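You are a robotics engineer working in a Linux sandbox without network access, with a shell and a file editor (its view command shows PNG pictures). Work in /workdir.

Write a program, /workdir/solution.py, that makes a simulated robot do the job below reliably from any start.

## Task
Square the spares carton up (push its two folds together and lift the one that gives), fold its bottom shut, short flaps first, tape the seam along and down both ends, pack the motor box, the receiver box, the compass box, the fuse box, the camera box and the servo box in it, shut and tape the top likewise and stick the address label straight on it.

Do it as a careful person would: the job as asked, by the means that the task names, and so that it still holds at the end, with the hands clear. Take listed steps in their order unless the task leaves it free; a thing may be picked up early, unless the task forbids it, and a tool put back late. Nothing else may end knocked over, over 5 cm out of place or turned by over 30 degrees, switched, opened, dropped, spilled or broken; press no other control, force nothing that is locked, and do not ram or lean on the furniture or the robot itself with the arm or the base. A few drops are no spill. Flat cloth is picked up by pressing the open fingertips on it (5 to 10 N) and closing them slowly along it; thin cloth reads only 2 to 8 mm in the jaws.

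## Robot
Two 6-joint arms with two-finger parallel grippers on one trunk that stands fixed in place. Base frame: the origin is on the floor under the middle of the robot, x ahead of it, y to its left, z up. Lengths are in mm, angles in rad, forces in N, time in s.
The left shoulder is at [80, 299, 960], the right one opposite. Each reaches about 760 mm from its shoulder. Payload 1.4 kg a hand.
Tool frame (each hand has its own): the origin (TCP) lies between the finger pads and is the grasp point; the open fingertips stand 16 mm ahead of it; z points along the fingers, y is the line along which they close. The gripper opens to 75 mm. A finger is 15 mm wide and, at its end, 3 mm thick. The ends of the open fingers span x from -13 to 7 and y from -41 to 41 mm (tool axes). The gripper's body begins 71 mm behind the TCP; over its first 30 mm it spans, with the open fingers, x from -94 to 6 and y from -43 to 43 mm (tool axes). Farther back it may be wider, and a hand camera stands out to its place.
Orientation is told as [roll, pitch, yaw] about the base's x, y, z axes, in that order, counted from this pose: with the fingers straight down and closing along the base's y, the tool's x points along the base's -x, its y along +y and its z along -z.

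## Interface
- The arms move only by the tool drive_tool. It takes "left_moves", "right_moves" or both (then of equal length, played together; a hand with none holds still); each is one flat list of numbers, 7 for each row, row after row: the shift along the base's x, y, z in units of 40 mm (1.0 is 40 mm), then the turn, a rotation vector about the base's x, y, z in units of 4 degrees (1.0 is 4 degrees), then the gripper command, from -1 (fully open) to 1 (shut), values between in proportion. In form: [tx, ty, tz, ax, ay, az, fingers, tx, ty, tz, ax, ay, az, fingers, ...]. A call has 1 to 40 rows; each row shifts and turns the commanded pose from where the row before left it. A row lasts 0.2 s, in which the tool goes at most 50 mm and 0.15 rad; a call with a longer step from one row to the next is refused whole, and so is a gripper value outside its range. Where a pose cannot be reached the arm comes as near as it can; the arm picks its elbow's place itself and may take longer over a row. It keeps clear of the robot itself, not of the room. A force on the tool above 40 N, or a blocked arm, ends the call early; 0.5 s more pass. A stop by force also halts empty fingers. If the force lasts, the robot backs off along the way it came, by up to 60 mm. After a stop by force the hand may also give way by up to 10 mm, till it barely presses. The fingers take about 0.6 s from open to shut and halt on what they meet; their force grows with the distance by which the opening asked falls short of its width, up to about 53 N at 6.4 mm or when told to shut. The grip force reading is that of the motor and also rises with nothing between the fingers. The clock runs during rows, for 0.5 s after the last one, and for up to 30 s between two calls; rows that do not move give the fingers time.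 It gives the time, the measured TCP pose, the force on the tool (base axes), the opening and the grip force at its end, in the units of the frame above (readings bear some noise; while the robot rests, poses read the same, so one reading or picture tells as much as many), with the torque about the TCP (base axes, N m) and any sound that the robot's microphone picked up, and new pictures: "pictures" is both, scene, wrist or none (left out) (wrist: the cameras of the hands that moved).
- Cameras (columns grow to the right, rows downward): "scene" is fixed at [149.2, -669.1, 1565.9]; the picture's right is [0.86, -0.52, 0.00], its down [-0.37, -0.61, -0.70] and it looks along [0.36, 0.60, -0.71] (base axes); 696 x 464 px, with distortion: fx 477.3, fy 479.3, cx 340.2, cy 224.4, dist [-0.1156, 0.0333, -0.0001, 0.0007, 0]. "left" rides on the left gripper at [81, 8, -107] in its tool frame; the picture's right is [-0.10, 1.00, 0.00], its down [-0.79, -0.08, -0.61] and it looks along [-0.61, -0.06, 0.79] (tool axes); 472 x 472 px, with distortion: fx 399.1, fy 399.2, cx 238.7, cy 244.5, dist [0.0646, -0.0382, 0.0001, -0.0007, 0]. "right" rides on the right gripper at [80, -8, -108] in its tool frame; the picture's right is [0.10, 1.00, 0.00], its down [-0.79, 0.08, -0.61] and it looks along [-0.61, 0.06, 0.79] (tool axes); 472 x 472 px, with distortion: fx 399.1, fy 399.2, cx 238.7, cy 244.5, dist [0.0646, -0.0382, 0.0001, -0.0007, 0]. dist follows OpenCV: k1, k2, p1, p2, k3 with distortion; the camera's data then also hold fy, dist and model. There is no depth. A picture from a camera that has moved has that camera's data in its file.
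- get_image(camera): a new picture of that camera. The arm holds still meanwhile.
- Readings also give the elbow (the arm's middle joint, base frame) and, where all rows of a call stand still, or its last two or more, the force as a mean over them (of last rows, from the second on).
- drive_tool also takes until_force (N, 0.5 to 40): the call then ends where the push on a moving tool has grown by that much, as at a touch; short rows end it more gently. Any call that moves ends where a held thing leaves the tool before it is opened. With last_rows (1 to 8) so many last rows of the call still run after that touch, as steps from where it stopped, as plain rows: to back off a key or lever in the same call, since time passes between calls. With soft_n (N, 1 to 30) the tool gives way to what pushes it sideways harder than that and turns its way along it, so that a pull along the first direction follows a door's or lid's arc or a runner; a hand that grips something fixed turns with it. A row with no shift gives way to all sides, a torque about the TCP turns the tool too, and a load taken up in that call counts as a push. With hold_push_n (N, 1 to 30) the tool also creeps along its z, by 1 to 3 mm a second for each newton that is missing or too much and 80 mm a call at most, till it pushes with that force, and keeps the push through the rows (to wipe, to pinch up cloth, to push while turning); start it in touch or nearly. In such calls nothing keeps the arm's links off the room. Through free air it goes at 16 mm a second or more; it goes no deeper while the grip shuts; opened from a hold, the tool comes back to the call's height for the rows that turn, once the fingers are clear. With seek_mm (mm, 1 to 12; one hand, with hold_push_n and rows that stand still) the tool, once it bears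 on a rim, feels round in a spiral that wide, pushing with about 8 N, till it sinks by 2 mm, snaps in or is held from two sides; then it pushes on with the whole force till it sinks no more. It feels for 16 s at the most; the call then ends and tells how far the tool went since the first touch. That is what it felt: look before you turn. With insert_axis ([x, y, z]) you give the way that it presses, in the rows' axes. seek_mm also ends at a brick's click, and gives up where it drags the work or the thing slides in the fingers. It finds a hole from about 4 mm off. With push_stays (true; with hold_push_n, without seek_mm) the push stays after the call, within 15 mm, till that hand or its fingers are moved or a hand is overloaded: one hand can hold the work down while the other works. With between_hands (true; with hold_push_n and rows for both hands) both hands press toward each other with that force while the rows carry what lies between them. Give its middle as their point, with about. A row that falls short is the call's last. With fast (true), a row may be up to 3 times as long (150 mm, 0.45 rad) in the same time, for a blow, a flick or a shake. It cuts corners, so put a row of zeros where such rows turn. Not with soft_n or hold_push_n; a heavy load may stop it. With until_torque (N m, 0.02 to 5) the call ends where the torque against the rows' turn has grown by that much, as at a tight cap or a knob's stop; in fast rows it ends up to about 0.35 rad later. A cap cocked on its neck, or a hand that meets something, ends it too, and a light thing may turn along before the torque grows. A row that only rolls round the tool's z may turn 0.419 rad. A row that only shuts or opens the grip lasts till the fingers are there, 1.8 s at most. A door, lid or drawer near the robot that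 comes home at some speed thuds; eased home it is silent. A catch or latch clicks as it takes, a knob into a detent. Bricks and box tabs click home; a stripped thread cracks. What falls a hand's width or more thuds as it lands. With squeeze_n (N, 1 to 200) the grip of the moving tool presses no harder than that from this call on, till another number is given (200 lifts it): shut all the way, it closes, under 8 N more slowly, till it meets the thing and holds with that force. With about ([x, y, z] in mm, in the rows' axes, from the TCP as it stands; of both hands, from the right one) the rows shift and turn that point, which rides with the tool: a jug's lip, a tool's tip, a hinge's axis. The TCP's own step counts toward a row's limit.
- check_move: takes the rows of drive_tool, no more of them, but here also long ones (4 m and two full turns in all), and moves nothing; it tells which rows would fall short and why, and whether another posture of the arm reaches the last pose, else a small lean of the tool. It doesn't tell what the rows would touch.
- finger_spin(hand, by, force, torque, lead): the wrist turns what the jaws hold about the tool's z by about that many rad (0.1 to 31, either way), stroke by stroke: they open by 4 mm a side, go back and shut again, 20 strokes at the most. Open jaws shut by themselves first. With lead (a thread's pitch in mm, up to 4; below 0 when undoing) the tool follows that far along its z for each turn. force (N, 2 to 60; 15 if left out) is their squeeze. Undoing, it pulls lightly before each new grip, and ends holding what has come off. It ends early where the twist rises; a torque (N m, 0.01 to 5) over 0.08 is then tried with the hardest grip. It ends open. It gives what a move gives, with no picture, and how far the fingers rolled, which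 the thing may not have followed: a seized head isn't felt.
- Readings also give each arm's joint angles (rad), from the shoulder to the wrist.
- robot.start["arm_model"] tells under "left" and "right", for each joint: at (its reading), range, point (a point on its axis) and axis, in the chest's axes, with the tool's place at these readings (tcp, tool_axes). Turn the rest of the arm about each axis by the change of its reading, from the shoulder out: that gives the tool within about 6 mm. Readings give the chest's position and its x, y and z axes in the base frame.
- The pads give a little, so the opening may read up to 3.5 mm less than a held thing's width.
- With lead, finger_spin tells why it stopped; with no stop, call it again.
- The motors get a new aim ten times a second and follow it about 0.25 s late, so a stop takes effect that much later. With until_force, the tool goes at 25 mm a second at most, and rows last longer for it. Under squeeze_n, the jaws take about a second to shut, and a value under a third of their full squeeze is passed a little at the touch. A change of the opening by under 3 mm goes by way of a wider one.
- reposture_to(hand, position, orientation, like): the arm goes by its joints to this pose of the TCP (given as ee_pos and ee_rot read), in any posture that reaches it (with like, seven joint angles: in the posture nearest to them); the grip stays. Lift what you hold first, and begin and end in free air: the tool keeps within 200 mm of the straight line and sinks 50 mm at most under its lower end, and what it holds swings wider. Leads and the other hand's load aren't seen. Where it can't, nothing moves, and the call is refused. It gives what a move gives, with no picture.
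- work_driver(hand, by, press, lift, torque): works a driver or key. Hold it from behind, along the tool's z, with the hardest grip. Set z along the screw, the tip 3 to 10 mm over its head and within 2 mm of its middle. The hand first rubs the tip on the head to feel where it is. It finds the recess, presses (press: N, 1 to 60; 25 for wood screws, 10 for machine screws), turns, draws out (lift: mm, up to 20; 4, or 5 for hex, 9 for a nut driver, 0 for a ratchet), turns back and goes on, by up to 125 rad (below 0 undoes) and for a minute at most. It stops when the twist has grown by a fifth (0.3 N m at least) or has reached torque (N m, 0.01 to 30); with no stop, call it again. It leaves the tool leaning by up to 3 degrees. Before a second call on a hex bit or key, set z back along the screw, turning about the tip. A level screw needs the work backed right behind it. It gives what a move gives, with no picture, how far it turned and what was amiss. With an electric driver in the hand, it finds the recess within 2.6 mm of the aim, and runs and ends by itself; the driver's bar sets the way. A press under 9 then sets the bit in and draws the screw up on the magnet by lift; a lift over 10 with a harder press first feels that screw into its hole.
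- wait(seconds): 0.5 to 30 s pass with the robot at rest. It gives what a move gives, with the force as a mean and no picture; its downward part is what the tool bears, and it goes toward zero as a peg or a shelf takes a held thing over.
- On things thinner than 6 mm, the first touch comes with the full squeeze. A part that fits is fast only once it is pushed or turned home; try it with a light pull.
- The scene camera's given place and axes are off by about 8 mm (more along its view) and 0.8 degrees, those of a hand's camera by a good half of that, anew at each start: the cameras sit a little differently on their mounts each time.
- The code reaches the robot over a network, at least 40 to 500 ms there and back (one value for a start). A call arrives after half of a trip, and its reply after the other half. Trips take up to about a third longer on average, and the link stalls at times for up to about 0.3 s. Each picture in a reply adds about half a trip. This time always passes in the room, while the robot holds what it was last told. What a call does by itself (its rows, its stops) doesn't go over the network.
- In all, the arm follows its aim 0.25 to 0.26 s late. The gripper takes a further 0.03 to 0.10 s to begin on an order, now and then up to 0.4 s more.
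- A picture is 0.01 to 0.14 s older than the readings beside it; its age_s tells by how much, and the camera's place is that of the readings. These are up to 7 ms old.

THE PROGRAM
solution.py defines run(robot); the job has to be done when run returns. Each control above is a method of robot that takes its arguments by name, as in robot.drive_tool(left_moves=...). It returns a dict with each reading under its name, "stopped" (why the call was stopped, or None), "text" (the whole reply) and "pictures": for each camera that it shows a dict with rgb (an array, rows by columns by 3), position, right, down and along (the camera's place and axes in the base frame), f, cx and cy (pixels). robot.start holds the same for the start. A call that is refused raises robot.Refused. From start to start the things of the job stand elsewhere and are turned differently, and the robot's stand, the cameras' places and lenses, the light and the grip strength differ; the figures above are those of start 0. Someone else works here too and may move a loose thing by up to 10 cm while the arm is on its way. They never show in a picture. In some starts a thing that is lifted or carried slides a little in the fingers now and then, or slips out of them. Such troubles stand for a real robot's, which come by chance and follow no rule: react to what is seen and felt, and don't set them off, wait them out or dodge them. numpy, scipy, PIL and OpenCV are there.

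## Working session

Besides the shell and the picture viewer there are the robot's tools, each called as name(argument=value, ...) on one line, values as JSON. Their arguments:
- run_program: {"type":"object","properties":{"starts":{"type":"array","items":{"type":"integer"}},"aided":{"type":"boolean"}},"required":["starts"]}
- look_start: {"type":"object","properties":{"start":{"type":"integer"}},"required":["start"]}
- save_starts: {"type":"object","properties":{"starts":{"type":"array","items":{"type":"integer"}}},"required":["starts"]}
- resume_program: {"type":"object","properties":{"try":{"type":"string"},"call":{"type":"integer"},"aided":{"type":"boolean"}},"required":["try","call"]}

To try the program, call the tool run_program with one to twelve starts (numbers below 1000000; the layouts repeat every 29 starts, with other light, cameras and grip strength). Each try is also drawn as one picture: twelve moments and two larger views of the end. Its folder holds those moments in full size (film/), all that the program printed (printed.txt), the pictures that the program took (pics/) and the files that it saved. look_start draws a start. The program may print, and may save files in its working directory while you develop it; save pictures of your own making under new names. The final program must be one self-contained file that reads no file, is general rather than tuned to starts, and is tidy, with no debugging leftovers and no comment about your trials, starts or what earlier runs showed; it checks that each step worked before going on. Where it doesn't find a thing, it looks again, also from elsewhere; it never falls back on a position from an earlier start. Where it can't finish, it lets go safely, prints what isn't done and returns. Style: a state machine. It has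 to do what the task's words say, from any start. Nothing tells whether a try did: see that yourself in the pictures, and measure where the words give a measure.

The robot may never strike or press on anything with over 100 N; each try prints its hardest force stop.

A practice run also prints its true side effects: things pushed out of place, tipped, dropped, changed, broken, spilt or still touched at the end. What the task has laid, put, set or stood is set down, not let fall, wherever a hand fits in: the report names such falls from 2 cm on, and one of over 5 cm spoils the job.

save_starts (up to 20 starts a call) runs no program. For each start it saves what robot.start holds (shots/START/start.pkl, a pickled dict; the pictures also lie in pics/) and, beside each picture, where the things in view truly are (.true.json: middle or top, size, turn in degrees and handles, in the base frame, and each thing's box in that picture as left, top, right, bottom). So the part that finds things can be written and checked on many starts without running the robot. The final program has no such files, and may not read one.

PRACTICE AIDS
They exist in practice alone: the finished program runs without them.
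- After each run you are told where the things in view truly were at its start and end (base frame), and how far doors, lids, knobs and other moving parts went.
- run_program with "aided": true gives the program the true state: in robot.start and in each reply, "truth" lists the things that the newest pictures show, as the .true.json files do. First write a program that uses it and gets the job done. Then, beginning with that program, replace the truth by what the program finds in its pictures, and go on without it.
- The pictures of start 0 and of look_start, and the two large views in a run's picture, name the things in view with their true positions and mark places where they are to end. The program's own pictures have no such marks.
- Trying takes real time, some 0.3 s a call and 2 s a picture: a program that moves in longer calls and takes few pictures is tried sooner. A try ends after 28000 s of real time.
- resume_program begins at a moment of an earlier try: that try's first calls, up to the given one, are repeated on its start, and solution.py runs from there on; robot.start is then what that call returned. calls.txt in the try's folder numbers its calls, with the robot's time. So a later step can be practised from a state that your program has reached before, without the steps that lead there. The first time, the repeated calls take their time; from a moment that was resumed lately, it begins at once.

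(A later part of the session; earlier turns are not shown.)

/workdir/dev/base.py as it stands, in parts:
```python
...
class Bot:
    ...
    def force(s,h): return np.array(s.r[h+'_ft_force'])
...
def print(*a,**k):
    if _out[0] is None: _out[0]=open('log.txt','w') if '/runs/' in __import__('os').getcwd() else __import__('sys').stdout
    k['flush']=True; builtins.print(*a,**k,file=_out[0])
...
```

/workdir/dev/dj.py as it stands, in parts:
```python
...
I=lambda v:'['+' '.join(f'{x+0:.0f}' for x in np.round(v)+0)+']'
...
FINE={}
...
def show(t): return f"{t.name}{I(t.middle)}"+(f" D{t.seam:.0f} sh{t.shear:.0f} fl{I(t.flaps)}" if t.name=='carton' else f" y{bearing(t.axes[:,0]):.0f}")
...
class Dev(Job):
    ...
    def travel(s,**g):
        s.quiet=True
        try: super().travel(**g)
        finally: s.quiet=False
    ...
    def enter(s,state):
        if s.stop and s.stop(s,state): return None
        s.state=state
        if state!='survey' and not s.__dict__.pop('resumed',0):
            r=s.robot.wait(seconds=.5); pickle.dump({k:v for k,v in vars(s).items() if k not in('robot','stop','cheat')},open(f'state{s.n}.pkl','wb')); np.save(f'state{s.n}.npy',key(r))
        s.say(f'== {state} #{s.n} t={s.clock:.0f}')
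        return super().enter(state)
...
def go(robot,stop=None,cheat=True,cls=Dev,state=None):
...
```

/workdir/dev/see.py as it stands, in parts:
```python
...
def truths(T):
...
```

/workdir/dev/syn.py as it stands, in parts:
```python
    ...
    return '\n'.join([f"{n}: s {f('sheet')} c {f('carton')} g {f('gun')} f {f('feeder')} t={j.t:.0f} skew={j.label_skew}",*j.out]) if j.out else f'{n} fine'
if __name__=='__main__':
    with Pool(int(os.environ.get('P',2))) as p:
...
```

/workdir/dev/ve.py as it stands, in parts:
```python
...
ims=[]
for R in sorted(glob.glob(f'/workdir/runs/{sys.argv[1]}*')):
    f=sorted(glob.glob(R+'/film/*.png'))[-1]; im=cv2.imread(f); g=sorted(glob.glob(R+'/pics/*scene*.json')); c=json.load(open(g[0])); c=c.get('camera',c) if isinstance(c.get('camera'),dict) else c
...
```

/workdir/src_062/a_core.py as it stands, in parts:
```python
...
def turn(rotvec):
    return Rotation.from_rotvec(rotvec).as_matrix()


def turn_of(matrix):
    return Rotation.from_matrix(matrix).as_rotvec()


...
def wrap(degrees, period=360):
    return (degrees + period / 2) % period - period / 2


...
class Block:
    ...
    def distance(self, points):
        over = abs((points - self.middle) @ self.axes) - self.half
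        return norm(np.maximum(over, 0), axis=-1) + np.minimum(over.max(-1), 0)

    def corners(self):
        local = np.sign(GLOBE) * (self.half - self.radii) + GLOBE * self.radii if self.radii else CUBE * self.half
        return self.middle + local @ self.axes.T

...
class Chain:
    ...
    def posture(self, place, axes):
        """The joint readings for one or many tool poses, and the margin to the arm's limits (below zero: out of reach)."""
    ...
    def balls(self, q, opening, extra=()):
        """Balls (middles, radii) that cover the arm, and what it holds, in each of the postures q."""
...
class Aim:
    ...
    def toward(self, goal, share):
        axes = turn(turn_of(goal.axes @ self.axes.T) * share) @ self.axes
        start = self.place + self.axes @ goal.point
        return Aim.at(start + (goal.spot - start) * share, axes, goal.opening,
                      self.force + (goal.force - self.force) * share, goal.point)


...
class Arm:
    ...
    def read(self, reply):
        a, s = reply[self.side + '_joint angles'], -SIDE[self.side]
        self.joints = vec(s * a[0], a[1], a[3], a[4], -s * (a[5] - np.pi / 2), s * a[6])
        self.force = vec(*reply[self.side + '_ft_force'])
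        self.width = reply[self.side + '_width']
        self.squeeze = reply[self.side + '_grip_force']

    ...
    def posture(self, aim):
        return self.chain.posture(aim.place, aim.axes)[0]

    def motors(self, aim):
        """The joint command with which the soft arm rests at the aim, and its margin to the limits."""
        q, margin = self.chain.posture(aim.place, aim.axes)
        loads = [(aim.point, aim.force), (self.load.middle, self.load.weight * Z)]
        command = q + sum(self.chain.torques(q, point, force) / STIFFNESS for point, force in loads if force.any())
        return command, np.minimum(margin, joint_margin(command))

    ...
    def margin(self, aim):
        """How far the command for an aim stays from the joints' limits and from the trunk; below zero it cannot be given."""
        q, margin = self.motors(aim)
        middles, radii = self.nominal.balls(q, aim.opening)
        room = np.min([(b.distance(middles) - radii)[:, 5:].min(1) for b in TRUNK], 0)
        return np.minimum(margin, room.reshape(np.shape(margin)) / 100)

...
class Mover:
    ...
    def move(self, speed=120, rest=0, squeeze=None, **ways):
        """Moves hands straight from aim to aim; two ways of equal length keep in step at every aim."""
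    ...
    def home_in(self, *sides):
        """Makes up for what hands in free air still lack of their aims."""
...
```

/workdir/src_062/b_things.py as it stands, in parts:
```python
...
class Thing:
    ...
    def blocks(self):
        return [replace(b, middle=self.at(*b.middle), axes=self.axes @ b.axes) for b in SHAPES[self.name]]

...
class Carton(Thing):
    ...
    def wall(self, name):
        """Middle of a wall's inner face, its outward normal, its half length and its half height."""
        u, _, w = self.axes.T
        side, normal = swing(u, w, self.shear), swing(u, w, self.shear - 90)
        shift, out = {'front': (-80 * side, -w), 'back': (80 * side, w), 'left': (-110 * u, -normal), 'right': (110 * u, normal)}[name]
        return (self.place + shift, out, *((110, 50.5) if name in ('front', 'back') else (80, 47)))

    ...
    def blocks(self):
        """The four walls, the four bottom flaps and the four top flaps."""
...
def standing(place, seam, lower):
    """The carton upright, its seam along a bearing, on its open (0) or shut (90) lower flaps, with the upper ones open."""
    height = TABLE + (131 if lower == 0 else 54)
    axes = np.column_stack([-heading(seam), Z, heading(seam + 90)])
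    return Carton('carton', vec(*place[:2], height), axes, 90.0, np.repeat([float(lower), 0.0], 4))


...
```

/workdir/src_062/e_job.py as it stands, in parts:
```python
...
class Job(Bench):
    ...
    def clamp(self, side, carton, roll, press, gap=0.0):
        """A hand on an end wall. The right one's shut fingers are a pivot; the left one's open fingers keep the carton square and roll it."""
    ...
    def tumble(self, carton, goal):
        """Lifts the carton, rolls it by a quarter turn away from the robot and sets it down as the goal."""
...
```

View /workdir/v/a.png

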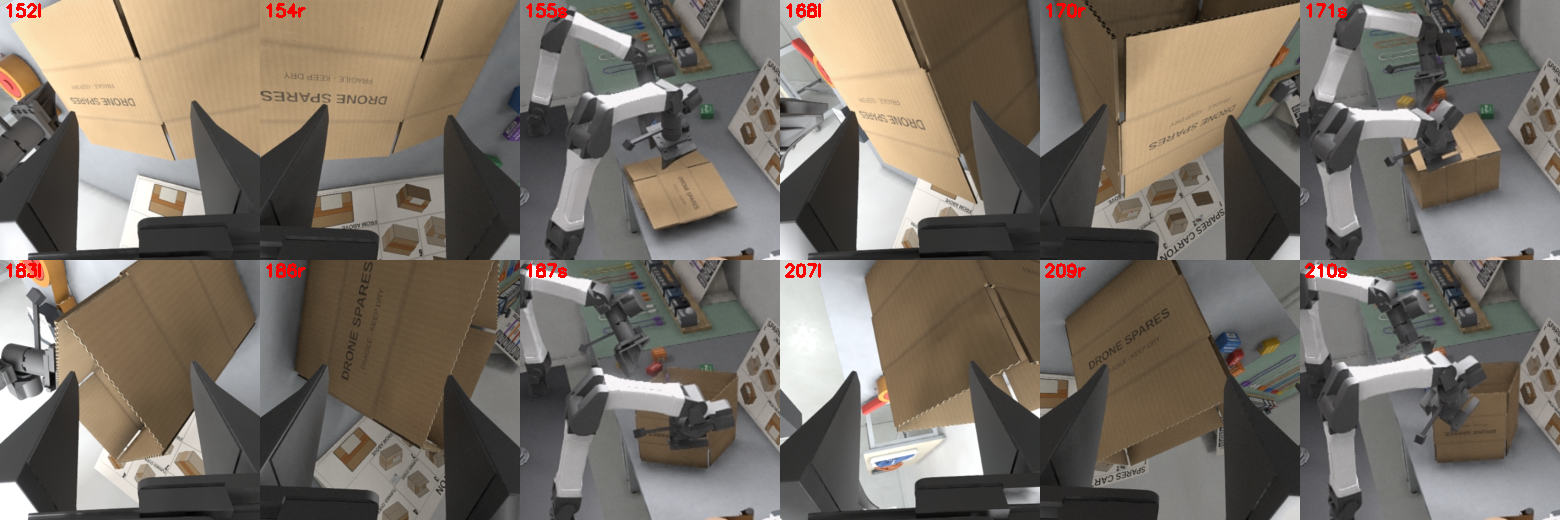

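```bash
cd /workdir; grep -n wait runs/063_start152/calls.txt | tail -4; grep -n wait runs/063_start145/calls.txt | tail -3;  grep -n wait runs/063_start147/calls.txt | tail -3; cat dev/see.py | head -60; cat > solution.py <<'E'
import sys; sys.path.insert(0,'/workdir/dev')
from dj import *
Dev.limit=3
FINE.update(stand_carton=3,pics=('scene',))
def run(robot): go(robot,cheat=False,stop=lambda s,st: st=='fold_short_flaps')
E
```

```text
107:107 186.5 s wait
122:122 222.6 s wait
128:128 229.2 s wait
138:138 254.9 s wait
137:137 236.0 s wait
148:148 256.1 s wait
158:158 280.5 s wait
154:154 285.3 s wait
160:160 292.5 s wait
170:170 318.8 s wait
from dv import *
from c_sight import *
import types
def load_views(run,sel=None):
    d=glob.glob(f'/workdir/runs/{run}')[0]; L=pickle.load(open(d+'/log.pkl','rb')); out=[]
    for r in L:
        for c,P in r['pictures'].items():
            f=f"{d}/p{r['n']:03d}_{c}.png"
            if (sel is not None and r['n'] not in sel) or not os.path.exists(f): continue
            v=View(c,dict(P,rgb=cv2.imread(f)[:,:,::-1]),{h:types.SimpleNamespace(joints=r['joints'][h],width=r['widths'][h]) for h in SIDE},[]); v.n=r['n']; out.append(v)
    return out,L
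def draw(v,things,H=400,crop=False):
    im=np.clip(v.rgb*140*(.6+.4*v.open[...,None]),0,255).astype(np.uint8)[:,:,::-1].copy(); k=H/im.shape[0]; o=np.zeros(2)
    B=[b for t in things for b in t.blocks]; a,b,sh,P,N,ow=v.outline(B); px=v.pixels(P)
    if v.camera=='scene':
        c=v.pixels(vec(450,0,800)); r=min(int((300 if crop else 620)*v.focal[0]/v.depths(vec(450,0,800))),230); o=np.clip(c-r,0,vec(*v.size)-2*r).astype(int); im=im[o[1]:o[1]+2*r,o[0]:o[0]+2*r]; k=H/(2*r)
    im=cv2.resize(im,(H,H),interpolation=cv2.INTER_AREA if k<1 else cv2.INTER_CUBIC)
    for i in set(ow):
        m=v.edges(B[i].tint,px[ow==i],N[ow==i],3)
        for p,e in zip(px[ow==i],m): cv2.circle(im,((p-o+.5)*k-.5).round().astype(int),1,(0,255,0) if abs(e)<2 else (255,0,255),-1)
    cv2.putText(im,f'{getattr(v,"n","")}{v.camera[0]}',(4,16),0,.55,(0,0,255),2); return im
def sheet(ims,cols,f='/workdir/v/a.png'):
    ims=ims+[ims[0]*0]*(-len(ims)%cols); cv2.imwrite(f,np.vstack([np.hstack(ims[i:i+cols]) for i in range(0,len(ims),cols)]))
def truths(T):
    T={t['name']:t for t in T}; o={}; Rz=lambda a:turn(Z*rad(a))
    for k in BOXES:
        if k+' box' in T: t=T[k+' box']; o[k]=Thing(k,vec(*t['centre'])-Z*t['size'][2]/2,Rz(t['yaw']))
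    if 'red tape gun' in T: t=T['red tape gun']; o['gun']=Thing('gun',vec(*t['centre'])+Rz(t['yaw'])@vec(141,-50,0),Rz(t['yaw']))
    if 'address label' in T: t=T['address label']; o['feeder']=o['label']=Thing('feeder',vec(*t['centre']),Rz(t['yaw']+90))
    r=true_carton(T.values())
    if r: o['carton']=Carton('carton',r[0],r[1],np.degrees(r[2]),vec(*[T.get(f'spares carton {w} {"bottom" if e<0 else "top"} flap',{}).get('now',np.nan) for w,e in FLAPS]))
    return o
def diff(a,t):
    per={'motor':90,'compass':90}.get(a.name,180 if a.name in BOXES else 360)
    return f"{a.name[:4]}{I(np.r_[(a.place-t.place)[:2 if abs(a.place[2]-t.place[2])<1.5 else 3],wrap(bearing(a.axes[:,0])-bearing(t.axes[:,0]),per)])}"
```

resume_program(try="063_start152", call=128, aided=true)

```text
start 152: the program ran to its end; ended at 272 s after 39 calls; force stops 0; side effects: none; picture: runs/064_start152/film.png
truly, at the start (base frame, mm): spares carton middle [299.0, 133.0, 742.0], turned -73.0 degrees; motor box middle [476.0, 552.0, 759.0], turned -139.0 degrees; spares carton inside top [257.0, 121.0, 823.0], turned -73.0 degrees; receiver box middle [349.0, 452.0, 752.0], turned 129.0 degrees; compass box middle [554.0, 183.0, 754.0], turned 64.0 degrees; fuse box middle [513.0, 315.0, 753.0], turned -93.0 degrees; camera box middle [559.0, -8.0, 758.0], turned -17.0 degrees; servo box middle [374.0, 373.0, 754.0], turned -8.0 degrees; address label middle [477.0, -415.0, 815.0], turned -61.0 degrees; spares carton back bottom flap middle [258.0, -46.0, 751.0], turned to 0.0 degrees (shut 90.0, open 0.0); spares carton back wall middle [345.0, -20.0, 751.0], turned to 178.0 degrees (shut 90.0, open 0.0); spares carton front bottom flap middle [212.0, 107.0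, 742.0], turned to 0.0 degrees (shut 90.0, open 0.0); spares carton left bottom flap middle [207.0, 137.0, 748.0], turned to 0.0 degrees (shut 90.0, open 0.0); spares carton back top flap middle [433.0, 6.0, 751.0], turned to 0.0 degrees (shut 90.0, open 0.0); spares carton left wall middle [291.0, 162.0, 748.0], turned to 2.0 degrees (shut 90.0, open 0.0); spares carton front top flap middle [387.0, 160.0, 742.0], turned to 0.0 degrees (shut 90.0, open 0.0)
truly, at the end (base frame, mm): spares carton middle [381.0, -72.0, 871.0], turned -54.0 degrees; motor box middle [476.0, 552.0, 759.0], turned -139.0 degrees; receiver box middle [349.0, 452.0, 752.0], turned 129.0 degrees; fuse box middle [513.0, 315.0, 753.0], turned -93.0 degrees; camera box middle [549.0, 470.0, 758.0], turned -49.0 degrees; servo box middle [374.0, 373.0, 754.0], turned -8.0 degrees; address label middle [477.0, -415.0, 815.0], turned -61.0 degrees; spares carton left bottom flap middle [382.0, 66.0, 959.0], turned to 0.1 degrees (shut 90.0, open 0.0); spares carton front bottom flap middle [381.0, -72.0, 963.0], turned to 0.1 degrees (shut 90.0, open 0.0); spares carton right bottom flap middle [513.0, -114.0, 959.0], turned to 0.2 degrees (shut 90.0, open 0.0); spares carton left wall middle [382.0, 66.0, 871.0], turned to 89.8 degrees (shut 90.0, open 0.0); spares carton right wall middle [514.0, -114.0, 871.0], turned to 89.8 degrees (shut 90.0, open 0.0); spares carton back bottom flap middle [514.0, 24.0, 963.0], turned to 0.0 degrees (shut 90.0, open 0.0); spares carton left top flap middle [382.0, 66.0, 784.0], turned to 0.3 degrees (shut 90.0, open 0.0); spares carton back wall middle [514.0, 24.0, 871.0], turned to 90.2 degrees (shut 90.0, open 0.0); spares carton front top flap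 middle [382.0, -72.0, 780.0], turned to 0.6 degrees (shut 90.0, open 0.0)
truly, parts that move: spares carton back bottom flap turns from 90 (shut) to 0 (open) degrees: 0 at the start, 0 to 0 on the way, 0 at the end; spares carton back wall turns from 90 (shut) to 0 (open) degrees: 178 at the start, 45 to 178 on the way, 90.2 at the end; spares carton front bottom flap turns from 90 (shut) to 0 (open) degrees: 0 at the start, 0 to 0.1 on the way, 0.1 at the end; spares carton left bottom flap turns from 90 (shut) to 0 (open) degrees: 0 at the start, 0 to 0.1 on the way, 0.1 at the end; spares carton back top flap turns from 90 (shut) to 0 (open) degrees: 0 at the start, 0 to 0 on the way, 0 at the end; spares carton left wall turns from 90 (shut) to 0 (open) degrees: 2 at the start, 2 to 135 on the way, 89.8 at the end; spares carton front top flap turns from 90 (shut) to 0 (open) degrees: 0 at the start, 0 to 0.6 on the way, 0.6 at the end; spares carton left top flap turns from 90 (shut) to 0 (open) degrees: 0 at the start, 0 to 0.4 on the way, 0.3 at the end
```

```bash
cd /workdir; cat > dev/tb.py <<'E'
"""tumble details of a dev run: tb.py RUN from to"""
import sys; sys.path.insert(0,'/workdir/dev')
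from dj import *
def load(d):
    L=[]
    with open(d+'/log.pkl','rb') as f:
        while 1:
            try: L.append(pickle.load(f))
            except EOFError: return L
if __name__=='__main__':
    d=glob.glob(f'/workdir/runs/{sys.argv[1]}*')[0]; L=load(d); S=pickle.load(open(sorted(glob.glob(d+'/state*.pkl'))[0],'rb')); p,R=S['shift_']
    for r in L:
        if 'n' not in r or not int(sys.argv[2])<=r['n']<=int(sys.argv[3]) or not r.get('truth') or 'left_joint angles' not in r: continue
        c=truths(r['truth']).get('carton')
        if c is None: continue
        c=replace(c,place=R@c.place+p,axes=R@c.axes)
        o=f"#{r['n']} t{r['clock']:.1f} c{I(c.place)} sh{c.shear:.0f} u-tilt{np.degrees(np.arcsin(c.axes[2,0])):.0f} D{wrap(c.seam-90,180)+90:.0f} roll{np.degrees(np.arctan2(abs(c.axes[2,1]),c.axes[2,2])):.0f} low{min(b.corners()[:,2].min() for b in replace(c,flaps=np.zeros(8)).blocks)-TABLE:.0f}"
        for h,arm in S['arms'].items():
            arm.read(r); a=arm.now(); w=min(('left','right'),key=lambda w:norm(c.wall(w)[0]-a.spot)); m,out,_,_=c.wall(w); up=c.axes[:,1]; al=np.cross(up,out); al*=np.sign(al@c.axes[:,2]); A=np.c_[al,up,out]
            o+=f" {h[0]}"+''.join(I((a.spot+s*a.axes[:,1]*arm.width/2-m)@A) for s in ((1,-1) if arm.width>9 else (0,)))+'F'+I(arm.force@A)
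        print(o)
E
python3 dev/tb.py 064 128 200; echo; python3 dev/tb.py 063_start152 128 200
```

```text
Traceback (most recent call last):
  File "/workdir/dev/tb.py", line 11, in <module>
    d=glob.glob(f'/workdir/runs/{sys.argv[1]}*')[0]; L=load(d); S=pickle.load(open(sorted(glob.glob(d+'/state*.pkl'))[0],'rb')); p,R=S['shift_']
                                                                  ~~~~~~~~~~~^^^^^^^^^^^^^^^^^^^^^^^^^^^^^^^^^^^^^^^^^^^^^^^^^^
AttributeError: Can't get attribute 'Refused' on <module '__main__' from '/workdir/dev/tb.py'>
Traceback (most recent call last):
  File "/workdir/dev/tb.py", line 11, in <module>
    d=glob.glob(f'/workdir/runs/{sys.argv[1]}*')[0]; L=load(d); S=pickle.load(open(sorted(glob.glob(d+'/state*.pkl'))[0],'rb')); p,R=S['shift_']
                                                                  ~~~~~~~~~~~^^^^^^^^^^^^^^^^^^^^^^^^^^^^^^^^^^^^^^^^^^^^^^^^^^
AttributeError: Can't get attribute 'Refused' on <module '__main__' from '/workdir/dev/tb.py'>
```

```bash
cd /workdir; sed -i 's/^def load(d):/class Refused(Exception): pass\ndef load(d):/' dev/tb.py; sed -i "s/if k not in('robot','stop','cheat')/if k not in('robot','stop','cheat','mishaps')/" dev/dj.py; python3 dev/tb.py 064 128 200; echo; python3 dev/tb.py 063_start152 128 200
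```

```text
#129 t235.5 c[449 64 824] sh87 u-tilt-0 D88 roll0 low0 l[23 14 30][-33 -16 27]F[1 0 1] r[166 -103 -71][131 -102 -5]F[-1 -1 0]
#130 t236.5 c[449 64 824] sh87 u-tilt-0 D88 roll0 low0 l[24 15 30][-33 -16 27]F[-1 0 0] r[151 -102 -38]F[-1 -1 1]
#131 t240.6 c[449 64 824] sh87 u-tilt-0 D88 roll0 low0 l[24 15 30][-33 -15 27]F[0 0 1] r[4 3 26]F[-1 0 -1]
#132 t241.6 c[449 64 824] sh87 u-tilt-0 D88 roll0 low0 l[28 14 30][-29 -16 26]F[0 0 1] r[-2 5 26]F[0 -1 -1]
#134 t242.9 c[449 64 824] sh87 u-tilt-0 D88 roll0 low0 l[24 12 30][-32 -18 27]F[0 0 0] r[1 6 25]F[0 0 -1]
#136 t244.4 c[450 68 824] sh87 u-tilt-0 D88 roll0 low1 l[29 14 9][-28 -17 6]F[-1 0 2] r[6 12 5]F[0 0 1]
#138 t245.9 c[450 68 824] sh90 u-tilt-0 D88 roll0 low1 l[30 13 4][-27 -17 4]F[0 0 7] r[6 11 4]F[1 -1 7]
#140 t247.4 c[449 68 838] sh90 u-tilt0 D88 roll1 low12 l[30 13 4][-27 -18 4]F[-1 -1 7] r[6 11 3]F[0 0 8]
#142 t249.3 c[447 54 864] sh89 u-tilt0 D94 roll13 low13 l[29 13 3][-28 -18 3]F[-2 1 7] r[7 10 4]F[0 1 6]
#144 t250.8 c[447 39 888] sh89 u-tilt0 D99 roll26 low16 l[30 13 3][-27 -17 4]F[-2 1 6] r[9 9 4]F[0 0 5]
#146 t252.3 c[445 27 906] sh89 u-tilt0 D105 roll39 low19 l[30 13 4][-27 -17 4]F[-1 -1 6] r[10 7 4]F[-1 -1 4]
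#148 t253.7 c[444 13 915] sh89 u-tilt-0 D110 roll51 low21 l[29 14 4][-27 -17 4]F[-1 -2 8] r[10 6 4]F[-1 0 6]
#150 t255.1 c[444 1 919] sh90 u-tilt-1 D115 roll64 low23 l[29 14 3][-28 -17 3]F[-1 0 6] r[11 4 4]F[-2 1 5]
#152 t256.5 c[442 -10 909] sh90 u-tilt-0 D120 roll77 low22 l[29 14 4][-28 -17 4]F[0 -1 5] r[11 2 4]F[-1 0 5]
#154 t258.0 c[442 -24 898] sh90 u-tilt-1 D125 roll88 low24 l[29 14 4][-28 -17 4]F[0 -2 6] r[11 -1 5]F[2 0 6]
#156 t259.7 c[441 -24 872] sh90 u-tilt-0 D126 roll90 low1 l[30 13 4][-27 -16 4]F[-1 0 8] r[11 0 5]F[1 -1 9]
#158 t261.2 c[441 -24 871] sh90 u-tilt-0 D126 roll90 low1 l[31 14 6][-27 -16 6]F[1 -1 0] r[11 -1 7]F[-2 1 -1]
#160 t262.7 c[441 -24 871] sh90 u-tilt-0 D126 roll90 low1 l[29 16 29][-28 -14 29]F[1 1 -1] r[13 -3 32]F[-2 0 -3]
#162 t264.1 c[441 -24 871] sh90 u-tilt-0 D126 roll90 low1 l[30 16 29][-28 -14 29]F[0 1 -1] r[13 -3 32]F[-1 0 -2]
#163 t267.5 c[441 -24 871] sh90 u-tilt0 D126 roll90 low1 l[-19 -95 65][-15 -156 22]F[1 1 -1] r[12 -2 32]F[-2 -1 -1]
#165 t271.6 c[441 -24 871] sh90 u-tilt-0 D126 roll90 low1 l[-19 -94 65][-14 -155 22]F[0 1 0] r[-108 -163 -57][-125 -111 -5]F[-1 0 -1]

#128 t229.2 c[449 64 824] sh87 u-tilt-0 D88 roll0 low0 l[100 -57 54][159 -45 11]F[1 1 1] r[164 -102 -70][129 -101 -4]F[0 0 0]
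#129 t235.1 c[449 64 823] sh87 u-tilt-0 D88 roll0 low0 l[24 15 31][-33 -15 28]F[-1 -1 -1] r[166 -103 -71][131 -102 -5]F[0 1 1]
#130 t236.6 c[449 64 823] sh87 u-tilt-0 D88 roll0 low0 l[24 15 30][-33 -16 27]F[0 -1 0] r[151 -102 -38]F[0 0 1]
#131 t240.8 c[449 64 824] sh87 u-tilt-0 D88 roll0 low0 l[24 15 30][-33 -16 27]F[1 0 0] r[5 4 26]F[1 0 0]
#132 t241.8 c[449 64 823] sh87 u-tilt-0 D88 roll0 low0 l[26 14 30][-31 -16 26]F[0 0 0] r[-2 2 26]F[1 -1 0]
#133 t242.8 c[449 64 824] sh87 u-tilt-0 D88 roll0 low0 l[26 14 30][-31 -16 26]F[-1 0 0] r[1 6 25]F[0 -1 0]
#134 t244.7 c[449 69 824] sh90 u-tilt0 D89 roll0 low1 l[31 14 4][-26 -16 4]F[1 -1 9] r[6 10 4]F[1 0 8]
#135 t246.0 c[449 68 837] sh90 u-tilt1 D89 roll2 low10 l[31 14 3][-26 -16 3]F[-2 0 8] r[7 10 4]F[-1 1 8]
#136 t251.9 c[450 -18 874] sh79 u-tilt-2 D134 roll90 low1 l[32 13 4][-26 -16 4]F[-1 -1 5] r[-15 -9 4]F[2 -2 4]
#137 t253.8 c[450 -18 871] sh79 u-tilt-0 D135 roll90 low1 l[32 15 31][-25 -15 28]F[0 0 -1] r[-15 -3 34]F[-1 0 -2]
#138 t254.9 c[450 -18 871] sh79 u-tilt-0 D135 roll90 low1 l[32 15 31][-25 -15 29]F[0 0 -1] r[-15 -3 34]F[-1 -1 -1]
#139 t258.4 c[450 -18 871] sh79 u-tilt0 D135 roll90 low0 l[-15 -95 65][-9 -156 21]F[0 0 0] r[-15 -2 34]F[-1 -1 -1]
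#141 t262.5 c[450 -18 871] sh79 u-tilt-0 D135 roll90 low1 l[-15 -96 65][-9 -156 21]F[0 2 1] r[-137 -161 -52][-153 -110 1]F[0 0 0]
```

```bash
cd /workdir; cat > solution.py <<'E'
import sys; sys.path.insert(0,'/workdir/dev')
from dj import *
Dev.limit=3
def run(robot): go(robot,cheat=False,stop=lambda s,st: s.n>130)
E
```

```text
(no output)
```

resume_program(try="063_start152", call=128, aided=true)

```text
start 152: the program ran to its end; ended at 253 s after 9 calls; force stops 0; side effects: none; picture: runs/065_start152/film.png
truly, at the start (base frame, mm): spares carton middle [299.0, 133.0, 742.0], turned -73.0 degrees; motor box middle [476.0, 552.0, 759.0], turned -139.0 degrees; spares carton inside top [257.0, 121.0, 823.0], turned -73.0 degrees; receiver box middle [349.0, 452.0, 752.0], turned 129.0 degrees; compass box middle [554.0, 183.0, 754.0], turned 64.0 degrees; fuse box middle [513.0, 315.0, 753.0], turned -93.0 degrees; camera box middle [559.0, -8.0, 758.0], turned -17.0 degrees; servo box middle [374.0, 373.0, 754.0], turned -8.0 degrees; address label middle [477.0, -415.0, 815.0], turned -61.0 degrees; spares carton back bottom flap middle [258.0, -46.0, 751.0], turned to 0.0 degrees (shut 90.0, open 0.0); spares carton back wall middle [345.0, -20.0, 751.0], turned to 178.0 degrees (shut 90.0, open 0.0); spares carton front bottom flap middle [212.0, 107.0, 742.0], turned to 0.0 degrees (shut 90.0, open 0.0); spares carton left bottom flap middle [207.0, 137.0, 748.0], turned to 0.0 degrees (shut 90.0, open 0.0); spares carton back top flap middle [433.0, 6.0, 751.0], turned to 0.0 degrees (shut 90.0, open 0.0); spares carton left wall middle [291.0, 162.0, 748.0], turned to 2.0 degrees (shut 90.0, open 0.0); spares carton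 front top flap middle [387.0, 160.0, 742.0], turned to 0.0 degrees (shut 90.0, open 0.0)
truly, at the end (base frame, mm): spares carton middle [381.0, -73.0, 871.0], turned -53.0 degrees; spares carton inside top [447.0, -24.0, 916.0], turned -53.0 degrees; receiver box middle [349.0, 452.0, 752.0], turned 129.0 degrees; servo box middle [374.0, 373.0, 754.0], turned -8.0 degrees; address label middle [477.0, -415.0, 815.0], turned -61.0 degrees; spares carton right wall middle [514.0, -114.0, 871.0], turned to 89.8 degrees (shut 90.0, open 0.0); spares carton left wall middle [380.0, 66.0, 871.0], turned to 89.8 degrees (shut 90.0, open 0.0); spares carton right bottom flap middle [513.0, -114.0, 959.0], turned to 0.2 degrees (shut 90.0, open 0.0); spares carton left bottom flap middle [380.0, 66.0, 959.0], turned to 0.1 degrees (shut 90.0, open 0.0); spares carton left top flap middle [380.0, 65.0, 784.0], turned to 0.4 degrees (shut 90.0, open 0.0); spares carton right top flap middle [513.0, -114.0, 784.0], turned to 0.0 degrees (shut 90.0, open 0.0); spares carton back wall middle [513.0, 24.0, 871.0], turned to 90.2 degrees (shut 90.0, open 0.0); spares carton back bottom flap middle [513.0, 24.0, 963.0], turned to 0.0 degrees (shut 90.0, open 0.0); spares carton front bottom flap middle [381.0, -73.0, 963.0], turned to 0.1 degrees (shut 90.0, open 0.0); spares carton back top flap middle [513.0, 24.0, 780.0], turned to 0.0 degrees (shut 90.0, open 0.0); spares carton front top flap middle [381.0, -73.0, 780.0], turned to 0.5 degrees (shut 90.0, open 0.0)
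truly, parts that move: spares carton back bottom flap turns from 90 (shut) to 0 (open) degrees: 0 at the start, 0 to 0 on the way, 0 at the end; spares carton back wall turns from 90 (shut) to 0 (open) degrees: 178 at the start, 89.9 to 178 on the way, 90.2 at the end; spares carton front bottom flap turns from 90 (shut) to 0 (open) degrees: 0 at the start, 0 to 0.1 on the way, 0.1 at the end; spares carton left bottom flap turns from 90 (shut) to 0 (open) degrees: 0 at the start, 0 to 0.1 on the way, 0.1 at the end; spares carton back top flap turns from 90 (shut) to 0 (open) degrees: 0 at the start, 0 to 0 on the way, 0 at the end; spares carton left wall turns from 90 (shut) to 0 (open) degrees: 2 at the start, 2 to 90.1 on the way, 89.8 at the end; spares carton front top flap turns from 90 (shut) to 0 (open) degrees: 0 at the start, 0 to 0.5 on the way, 0.5 at the end; spares carton right bottom flap turns from 90 (shut) to 0 (open) degrees: 0.2 at the start, 0.2 to 0.2 on the way, 0.2 at the end
```

```bash
cd /workdir; sed -i "s#sorted(glob.glob(d+'/state\*.pkl'))\[0\]#max(glob.glob('/workdir/runs/*_'+d.split('_')[-1]+'/state*.pkl'),key=lambda f:(f.startswith(d),f<d,f))#" dev/tb.py; python3 dev/tb.py 065 128 200
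```

```text
#129 t235.2 c[449 64 823] sh87 u-tilt-0 D88 roll0 low0 l[25 15 30][-32 -15 27]F[1 -1 1] r[166 -103 -71][131 -102 -5]F[-1 -1 0]
#130 t236.2 c[449 64 823] sh87 u-tilt-0 D88 roll0 low0 l[25 15 30][-32 -15 27]F[1 -1 0] r[150 -102 -38]F[0 -1 1]
#131 t240.4 c[449 64 824] sh87 u-tilt-0 D88 roll0 low0 l[25 15 30][-32 -15 27]F[0 0 0] r[4 3 27]F[1 -1 1]
#132 t241.4 c[449 64 823] sh87 u-tilt-0 D88 roll0 low0 l[26 13 30][-31 -17 26]F[-1 1 0] r[-2 4 25]F[0 0 0]
#133 t242.4 c[449 64 824] sh87 u-tilt-0 D88 roll0 low0 l[25 13 30][-32 -17 26]F[0 0 1] r[0 6 25]F[-1 0 0]
#134 t244.3 c[450 69 824] sh90 u-tilt0 D89 roll0 low1 l[30 14 4][-26 -17 4]F[0 1 8] r[7 12 4]F[-1 0 7]
#135 t245.6 c[449 68 838] sh89 u-tilt1 D89 roll1 low11 l[31 14 4][-26 -16 4]F[-3 1 8] r[8 12 4]F[-1 0 8]
#136 t251.4 c[441 -24 872] sh90 u-tilt-0 D126 roll89 low1 l[30 15 4][-26 -16 4]F[2 -1 7] r[12 -1 4]F[0 -1 6]
#137 t253.4 c[441 -24 871] sh90 u-tilt-0 D126 roll90 low1 l[31 17 28][-26 -14 28]F[0 1 -1] r[12 -4 31]F[-1 0 -1]
```

```bash
cd /workdir; cat > solution.py <<'E'
import sys; sys.path.insert(0,'/workdir/dev')
from dj import *
class T(Dev):
    def carry(s,way,outcomes):
        s.travel(**{side: s.clamp(side, *way[0], 0, 20) for side in SIDE}); s.home_in(*SIDE)
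        for k in range(10):
            s.move(speed=50, **{side: [s.clamp(side, *way[0], press) for press in (0, 7.5)] for side in SIDE})
            for steps in (way[1:2], way[2:], way[-2::-1]):
                s.move(speed=70, rest=1, **{side: [s.clamp(side, *step, 7.5) for step in steps] for side in SIDE})
            s.move(speed=50, **{side: [s.clamp(side, *way[0], 0, gap) for gap in (0, 20)] for side in SIDE})
def run(robot): go(robot,cheat=False,stop=lambda s,st: s.n>130,cls=T)
E
```

```text
(no output)
```

resume_program(try="063_start152", call=128, aided=true)

```text
start 152: the program ran to its end; ended at 410 s after 55 calls; force stops 0; side effects: spares carton is still touched; picture: runs/066_start152/film.png
truly, at the start (base frame, mm): spares carton middle [299.0, 133.0, 742.0], turned -73.0 degrees; motor box middle [476.0, 552.0, 759.0], turned -139.0 degrees; spares carton inside top [257.0, 121.0, 823.0], turned -73.0 degrees; receiver box middle [349.0, 452.0, 752.0], turned 129.0 degrees; compass box middle [554.0, 183.0, 754.0], turned 64.0 degrees; fuse box middle [513.0, 315.0, 753.0], turned -93.0 degrees; camera box middle [559.0, -8.0, 758.0], turned -17.0 degrees; servo box middle [374.0, 373.0, 754.0], turned -8.0 degrees; address label middle [477.0, -415.0, 815.0], turned -61.0 degrees; spares carton back bottom flap middle [258.0, -46.0, 751.0], turned to 0.0 degrees (shut 90.0, open 0.0); spares carton back wall middle [345.0, -20.0, 751.0], turned to 178.0 degrees (shut 90.0, open 0.0); spares carton front bottom flap middle [212.0, 107.0, 742.0], turned to 0.0 degrees (shut 90.0, open 0.0); spares carton left bottom flap middle [207.0, 137.0, 748.0], turned to 0.0 degrees (shut 90.0, open 0.0); spares carton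 back top flap middle [433.0, 6.0, 751.0], turned to 0.0 degrees (shut 90.0, open 0.0); spares carton left wall middle [291.0, 162.0, 748.0], turned to 2.0 degrees (shut 90.0, open 0.0); spares carton front top flap middle [387.0, 160.0, 742.0], turned to 0.0 degrees (shut 90.0, open 0.0)
truly, at the end (base frame, mm): spares carton middle [458.0, -65.0, 825.0], turned -57.0 degrees; spares carton inside top [496.0, -41.0, 743.0], turned -57.0 degrees; receiver box middle [349.0, 452.0, 752.0], turned 129.0 degrees; fuse box middle [513.0, 315.0, 753.0], turned -93.0 degrees; camera box middle [549.0, 470.0, 758.0], turned -49.0 degrees; servo box middle [374.0, 373.0, 754.0], turned -8.0 degrees; address label middle [477.0, -415.0, 815.0], turned -61.0 degrees; spares carton left wall middle [436.0, -30.0, 782.0], turned to 29.8 degrees (shut 90.0, open 0.0); spares carton front top flap middle [382.0, -114.0, 825.0], turned to -0.1 degrees (shut 90.0, open 0.0); spares carton left top flap middle [363.0, -78.0, 782.0], turned to 1.0 degrees (shut 90.0, open 0.0); spares carton front bottom flap middle [535.0, -15.0, 825.0], turned to 0.2 degrees (shut 90.0, open 0.0); spares carton left bottom flap middle [509.0, 18.0, 782.0], turned to 0.0 degrees (shut 90.0, open 0.0); spares carton back wall middle [534.0, -181.0, 742.0], turned to 150.2 degrees (shut 90.0, open 0.0); spares carton back top flap middle [457.0, -231.0, 742.0], turned to 0.1 degrees (shut 90.0, open 0.0); spares carton right wall middle [556.0, -216.0, 785.0], turned to 29.8 degrees (shut 90.0, open 0.0); spares carton back bottom flap middle [610.0, -132.0, 742.0], turned to 0.3 degrees (shut 90.0, open 0.0)
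truly, parts that move: spares carton back bottom flap turns from 90 (shut) to 0 (open) degrees: 0 at the start, 0 to 0.3 on the way, 0.3 at the end; spares carton back wall turns from 90 (shut) to 0 (open) degrees: 178 at the start, 89.8 to 178 on the way, 150.2 at the end; spares carton front bottom flap turns from 90 (shut) to 0 (open) degrees: 0 at the start, 0 to 0.2 on the way, 0.2 at the end; spares carton left bottom flap turns from 90 (shut) to 0 (open) degrees: 0 at the start, 0 to 0.1 on the way, 0 at the end; spares carton back top flap turns from 90 (shut) to 0 (open) degrees: 0 at the start, -0.1 to 0.1 on the way, 0.1 at the end; spares carton left wall turns from 90 (shut) to 0 (open) degrees: 2 at the start, 2 to 90.2 on the way, 29.8 at the end; spares carton front top flap turns from 90 (shut) to 0 (open) degrees: 0 at the start, -0.5 to 0 on the way, -0.1 at the end; spares carton right bottom flap turns from 90 (shut) to 0 (open) degrees: 0.2 at the start, 0.2 to 1.1 on the way, 1 at the end
```

```bash
cd /workdir; python3 dev/tb.py 066 134 200
```

```text
#134 t244.2 c[449 69 824] sh90 u-tilt0 D89 roll0 low1 l[31 15 3][-26 -15 4]F[1 0 8] r[5 9 3]F[-1 0 7]
#135 t245.5 c[450 69 838] sh90 u-tilt0 D88 roll1 low13 l[31 15 4][-26 -15 4]F[-2 0 8] r[5 9 3]F[0 -2 8]
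#136 t251.3 c[442 -24 873] sh89 u-tilt-1 D126 roll90 low1 l[31 14 4][-26 -15 4]F[1 0 6] r[9 -2 4]F[0 -2 5]
#137 t257.4 c[452 67 824] sh89 u-tilt0 D89 roll1 low-1 l[32 14 4][-26 -16 4]F[-1 -1 6] r[5 7 4]F[0 1 7]
#138 t259.1 c[453 64 824] sh87 u-tilt-0 D88 roll0 low0 l[31 16 31][-27 -13 29]F[1 -1 -2] r[3 3 21]F[-1 0 0]
#139 t260.8 c[452 68 824] sh90 u-tilt0 D89 roll0 low1 l[31 12 4][-26 -18 4]F[0 0 8] r[8 7 4]F[-1 1 7]
#140 t262.1 c[452 68 837] sh89 u-tilt0 D89 roll1 low11 l[32 13 3][-25 -17 4]F[-1 1 8] r[8 6 4]F[0 1 7]
#141 t267.9 c[451 -18 873] sh81 u-tilt-1 D133 roll90 low1 l[32 12 4][-26 -17 4]F[-1 0 5] r[-13 -7 5]F[1 -1 6]
#142 t273.9 c[459 62 871] sh54 u-tilt-0 D110 roll90 low1 l[37 4 13][10 62 6]F[-1 -1 1] r[-40 25 3]F[1 0 1]
#143 t275.9 c[459 65 871] sh63 u-tilt0 D107 roll90 low1 l[39 16 42][10 73 38]F[1 0 -1] r[-33 44 33]F[1 -1 0]
#144 t277.6 c[455 60 873] sh55 u-tilt1 D108 roll90 low1 l[34 16 12][4 73 4]F[0 0 3] r[-39 37 3]F[2 1 3]
#145 t278.9 c[465 63 883] sh55 u-tilt-0 D108 roll102 low1 l[25 11 6][4 72 4]F[1 1 1] r[-41 36 4]F[0 1 2]
#146 t284.6 c[471 0 869] sh50 u-tilt-26 D122 roll180 low0 l[43 13 12][17 71 4]F[-1 0 2] r[-69 26 8]F[-2 -1 1]
#147 t290.7 c[457 8 790] sh35 u-tilt0 D115 roll180 low0 l[-65 -60 -42][-43 -33 12]F[0 1 0] r[-103 28 -4]F[-1 0 0]
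#148 t292.4 c[454 -14 782] sh29 u-tilt0 D118 roll180 low1 l[-100 -118 -29][-86 -93 29]F[1 1 0] r[-82 25 11]F[0 0 0]
#149 t294.1 c[456 -11 788] sh33 u-tilt0 D117 roll180 low1 l[-75 -72 -33][-57 -45 23]F[-1 0 1] r[-114 16 -10]F[-1 1 0]
#150 t295.4 c[459 -17 795] sh41 u-tilt0 D117 roll180 low0 l[-90 -74 -29][-64 -47 24]F[1 0 1] r[-123 16 -22]F[0 0 -1]
#151 t301.2 c[460 -20 799] sh44 u-tilt0 D117 roll180 low1 l[-54 -4 -61][-67 55 -84]F[0 0 -1] r[-81 2 38]F[0 0 0]
#152 t307.2 c[458 -16 789] sh35 u-tilt0 D117 roll180 low0 l[-79 -76 -33][-59 -50 22]F[-1 1 -1] r[-121 19 -16]F[0 1 1]
#153 t308.9 c[458 -38 782] sh29 u-tilt0 D118 roll180 low0 l[-120 -126 -18][-106 -100 39]F[0 0 0] r[-100 18 1]F[0 -1 -1]
#154 t310.7 c[460 -32 788] sh34 u-tilt0 D116 roll180 low0 l[-92 -76 -22][-73 -48 33]F[-1 0 0] r[53 11 -102]F[1 0 0]
#155 t312.0 c[462 -37 795] sh41 u-tilt0 D116 roll180 low0 l[-105 -78 -16][-79 -51 37]F[0 -1 0] r[30 11 -108]F[1 0 0]
#156 t317.7 c[463 -39 798] sh42 u-tilt0 D116 roll180 low1 l[-66 -9 -50][-78 50 -74]F[0 0 -1] r[-93 -6 29]F[0 0 1]
#157 t323.8 c[462 -37 789] sh35 u-tilt0 D116 roll180 low0 l[-97 -79 -21][-76 -53 34]F[-1 0 0] r[43 13 -98]F[-1 0 0]
#158 t325.5 c[465 -60 782] sh29 u-tilt0 D117 roll180 low0 l[-140 -128 -7][-126 -102 50]F[1 0 0] r[-119 15 -10]F[0 -1 -1]
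#159 t327.3 c[468 -55 787] sh33 u-tilt0 D116 roll180 low0 l[-114 -78 -11][-95 -50 44]F[0 0 0] r[34 9 -88]F[1 0 -1]
#160 t328.6 c[470 -59 793] sh39 u-tilt0 D116 roll180 low0 l[-123 -77 -6][-99 -50 48]F[1 0 1] r[15 9 -95]F[1 0 0]
#161 t334.4 c[471 -61 797] sh41 u-tilt0 D116 roll180 low0 l[-84 -9 -37][-94 50 -61]F[0 0 0] r[-111 -7 16]F[0 1 0]
#162 t340.5 c[470 -59 787] sh33 u-tilt0 D116 roll180 low0 l[-118 -83 -12][-99 -56 44]F[-1 2 -1] r[27 9 -86]F[-1 1 -1]
#163 t342.4 c[468 -84 782] sh29 u-tilt0 D120 roll180 low0 l[-154 -148 -1][-140 -123 57]F[1 2 1] r[53 5 -85]F[-1 -1 1]
#164 t344.1 c[471 -78 786] sh32 u-tilt0 D119 roll180 low0 l[-128 -95 -4][-112 -68 52]F[0 0 -1] r[16 -1 -77]F[0 1 0]
#165 t345.4 c[474 -84 795] sh39 u-tilt0 D119 roll180 low0 l[-138 -94 10][-114 -67 63]F[0 0 0] r[-5 -1 -80]F[1 0 0]
#166 t351.3 c[475 -85 796] sh41 u-tilt0 D118 roll180 low0 l[-101 -23 -25][-113 36 -47]F[0 0 -1] r[-130 -13 2]F[-1 -1 1]
#167 t357.3 c[475 -84 787] sh33 u-tilt0 D119 roll180 low0 l[-133 -100 0][-116 -74 56]F[-1 1 -1] r[6 -1 -73]F[-1 0 0]
#168 t359.2 c[474 -109 782] sh29 u-tilt0 D123 roll180 low1 l[-167 -168 11][-154 -144 69]F[1 1 0] r[30 -5 -73]F[-1 0 0]
#169 t360.9 c[477 -102 785] sh32 u-tilt0 D121 roll180 low0 l[-144 -114 5][-129 -88 62]F[-1 0 0] r[-4 -12 -64]F[1 0 -1]
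#170 t362.2 c[480 -108 794] sh40 u-tilt0 D121 roll180 low0 l[-151 -114 21][-128 -89 75]F[0 0 1] r[-23 -12 -66]F[0 0 0]
#171 t368.0 c[480 -109 796] sh41 u-tilt0 D121 roll180 low0 l[-117 -40 -9][-132 19 -30]F[0 -1 -1] r[19 -20 -133]F[0 0 0]
#172 t374.2 c[481 -107 787] sh33 u-tilt-0 D122 roll180 low1 l[-148 -118 9][-130 -94 66]F[-1 0 -1] r[-14 -10 -60]F[1 -2 0]
#173 t376.1 c[482 -121 782] sh29 u-tilt-0 D125 roll180 low1 l[-173 -178 15][-161 -154 74]F[1 0 -1] r[20 -7 -67]F[0 1 1]
#174 t377.8 c[484 -117 786] sh32 u-tilt0 D123 roll180 low0 l[-152 -123 14][-138 -97 72]F[-1 0 -1] r[-19 -16 -56]F[0 1 -1]
#175 t379.1 c[487 -122 794] sh40 u-tilt0 D123 roll180 low0 l[-159 -123 29][-137 -98 84]F[0 0 0] r[-37 -18 -56]F[1 -1 0]
#176 t385.0 c[488 -123 796] sh41 u-tilt0 D123 roll180 low0 l[-127 -50 0][-143 10 -20]F[0 0 0] r[8 -21 -124]F[-1 0 0]
#177 t391.1 c[487 -121 788] sh34 u-tilt0 D123 roll180 low1 l[-157 -127 16][-140 -103 74]F[0 1 0] r[-26 -15 -52]F[1 1 -1]
#178 t392.9 c[486 -122 783] sh29 u-tilt0 D124 roll180 low1 l[-180 -169 21][-167 -145 79]F[0 1 0] r[15 -4 -66]F[-1 -1 -1]
#179 t394.6 c[487 -118 786] sh32 u-tilt0 D122 roll180 low1 l[-156 -114 20][-141 -88 77]F[1 0 0] r[-21 -11 -54]F[1 0 1]
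#180 t395.9 c[490 -123 795] sh40 u-tilt0 D122 roll180 low0 l[-163 -116 34][-140 -90 89]F[1 0 1] r[-39 -11 -53]F[0 -1 0]
#181 t401.8 c[491 -124 796] sh41 u-tilt0 D122 roll180 low0 l[-128 -42 1][-144 17 -19]F[-1 0 0] r[6 -19 -121]F[0 0 0]
#182 t407.9 c[490 -123 788] sh34 u-tilt0 D122 roll180 low0 l[-162 -117 22][-144 -92 79]F[0 0 0] r[-28 -10 -51]F[1 0 0]
#183 t409.7 c[489 -123 783] sh30 u-tilt0 D123 roll180 low1 l[-184 -160 25][-170 -136 83]F[2 1 2] r[11 0 -65]F[0 -1 0]
```

```bash
cd /workdir; cat > dev/tc.py <<'E'
import sys; sys.path.insert(0,'/workdir/dev')
from tb import *
def job(f):
    j=Job.__new__(Job); vars(j).update(pickle.load(open(f,'rb'))); return j
def part(i): return next(n for n,k in PARTS if i<=k)
if __name__=='__main__':
  for f in sys.argv[1:]:
    j=job(f); c=j.things['carton']; print(f,show(c))
    def carry(way,outcomes):
        A={h:[j.clamp(h,*st,7.5) for st in way] for h in SIDE}
        for i in range(1,len(way)-1):
            for t in (0,.33,.67):
                a,b=way[i][0],way[i+1][0]; p=replace(a,place=a.place+t*(b.place-a.place),axes=turn(t*turn_of(b.axes@a.axes.T))@a.axes); o=f'{i+t:.1f}'
                for h,arm in j.arms.items():
                    aim=A[h][i].toward(A[h][i+1],t); (m,),r=arm.chain.balls(arm.posture(aim),aim.opening); g=np.min([b.distance(m) for b in p.blocks],0)-r; P={}
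                    for k in range(len(g)): P[part(k)]=min(P.get(part(k),99),g[k])
                    o+=f' | {h[0]} q{I(np.degrees(arm.motors(aim)[0]))} m{np.degrees(arm.margin(aim)):.0f} '+' '.join(f'{k}{v:.0f}' for k,v in P.items() if v<30 and k not in('tip',))
                o+=f" sheet{min(j.things['sheet'].blocks[0].distance(b.corners()).min() for b in p.blocks):.0f} gun{min(g.distance(b.corners()).min() for b in p.blocks for g in j.things['gun'].blocks):.0f}"
                print(o)
    j.carry=carry; j.tumble(c,standing(WORK_PLACE,SEAM+1,0))
E
python3 dev/tc.py runs/063_start152/state128.pkl runs/063_start145/state148.pkl
```

```text
runs/063_start152/state128.pkl carton[449 66 823] D88 sh87 fl[-1 -1 -1 -1 0 0 0 1]
1.0 | l q[4 34 141 -45 -76 102] m12 finger20 fbase26 | r q[17 32 132 -51 44 43] m37 finger23 sheet33 gun381
1.3 | l q[1 26 144 -41 -71 93] m17 finger20 fbase25 | r q[16 30 129 -44 48 40] m40 finger23 sheet47 gun369
1.7 | l q[-1 19 144 -34 -67 85] m21 finger20 fbase25 | r q[14 29 126 -37 52 38] m36 finger22 sheet56 gun356
2.0 | l q[-3 12 143 -26 -63 77] m25 finger20 fbase26 | r q[12 28 122 -29 55 34] m33 finger23 sheet67 gun345
2.3 | l q[-5 8 142 -22 -60 69] m28 finger20 fbase25 | r q[11 28 118 -21 58 31] m30 finger22 sheet75 gun337
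2.7 | l q[-8 5 140 -18 -57 60] m31 finger20 fbase25 | r q[10 28 114 -13 61 27] m27 finger22 sheet67 gun331
3.0 | l q[-9 2 138 -13 -54 52] m34 finger20 fbase26 | r q[9 29 109 -5 63 23] m25 finger22 sheet61 gun326
3.3 | l q[-11 2 137 -13 -52 43] m36 finger20 fbase25 | r q[8 31 104 2 65 18] m23 finger21 sheet56 gun320
3.7 | l q[-12 1 137 -13 -51 34] m37 finger20 fbase25 | r q[7 33 99 10 67 13] m21 finger21 sheet52 gun317
4.0 | l q[-14 1 136 -13 -49 25] m38 finger20 fbase26 | r q[7 36 93 19 68 8] m20 finger21 sheet52 gun311
4.3 | l q[-15 3 138 -19 -48 15] m36 finger20 fbase25 | r q[6 39 88 26 69 2] m19 finger20 sheet49 gun299
4.7 | l q[-16 5 139 -25 -47 5] m34 finger20 fbase25 | r q[6 44 82 34 70 -4] m18 finger20 sheet49 gun288
5.0 | l q[-17 7 141 -31 -45 -5] m32 finger20 fbase26 | r q[5 48 75 43 71 -11] m17 finger20 sheet50 gun275
5.3 | l q[-17 9 142 -34 -45 -5] m32 finger20 fbase26 | r q[5 49 76 42 71 -11] m17 finger20 sheet46 gun275
5.7 | l q[-17 11 143 -36 -45 -6] m31 finger20 fbase26 | r q[5 50 77 40 71 -11] m17 finger20 sheet43 gun275
runs/063_start145/state148.pkl carton[444 68 823] D91 sh87 fl[0 0 0 0 2 0 -1 0]
1.0 | l q[3 33 148 -57 -72 97] m16 finger20 fbase27 | r q[17 35 129 -47 47 42] m41 finger23 sheet183 gun277
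1.3 | l q[1 25 150 -50 -67 90] m21 finger20 fbase26 | r q[16 32 126 -40 50 40] m38 finger23 sheet189 gun271
1.7 | l q[-2 16 150 -41 -63 82] m25 finger20 fbase26 | r q[14 31 123 -32 54 37] m34 finger22 sheet197 gun265
2.0 | l q[-4 9 149 -32 -59 75] m26 finger20 fbase27 | r q[13 30 119 -24 56 33] m32 finger22 sheet207 gun256
2.3 | l q[-6 5 147 -26 -56 67] m28 finger20 fbase26 | r q[11 30 116 -16 59 30] m29 finger22 sheet203 gun248
2.7 | l q[-9 1 145 -21 -53 58] m30 finger20 fbase26 | r q[10 30 111 -8 62 26] m26 finger22 sheet196 gun241
3.0 | l q[-10 -1 142 -16 -50 50] m32 finger20 fbase27 | r q[9 31 106 0 64 22] m24 finger22 sheet190 gun234
3.3 | l q[-12 -1 141 -15 -49 42] m33 finger20 fbase26 | r q[8 33 102 7 66 18] m22 finger21 sheet185 gun225
3.7 | l q[-13 -1 140 -15 -47 33] m34 finger20 fbase26 | r q[8 35 97 15 67 13] m21 finger21 sheet181 gun216
4.0 | l q[-14 -1 139 -14 -46 24] m35 finger20 fbase27 | r q[7 37 91 23 69 8] m19 finger21 sheet180 gun208
4.3 | l q[-15 1 140 -20 -45 15] m34 finger20 fbase26 | r q[6 41 86 30 70 2] m18 finger20 sheet177 gun196
4.7 | l q[-16 3 141 -25 -45 5] m32 finger20 fbase26 | r q[6 45 80 38 70 -4] m18 finger20 sheet179 gun182
5.0 | l q[-17 6 143 -31 -43 -5] m31 finger20 fbase27 | r q[5 49 73 47 71 -10] m17 finger20 sheet185 gun169
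5.3 | l q[-17 8 143 -34 -43 -5] m30 finger20 fbase27 | r q[5 50 74 45 71 -10] m17 finger20 sheet184 gun169
5.7 | l q[-17 10 144 -37 -43 -5] m29 finger20 fbase27 | r q[5 51 75 44 71 -10] m17 finger20 sheet183 gun169
```

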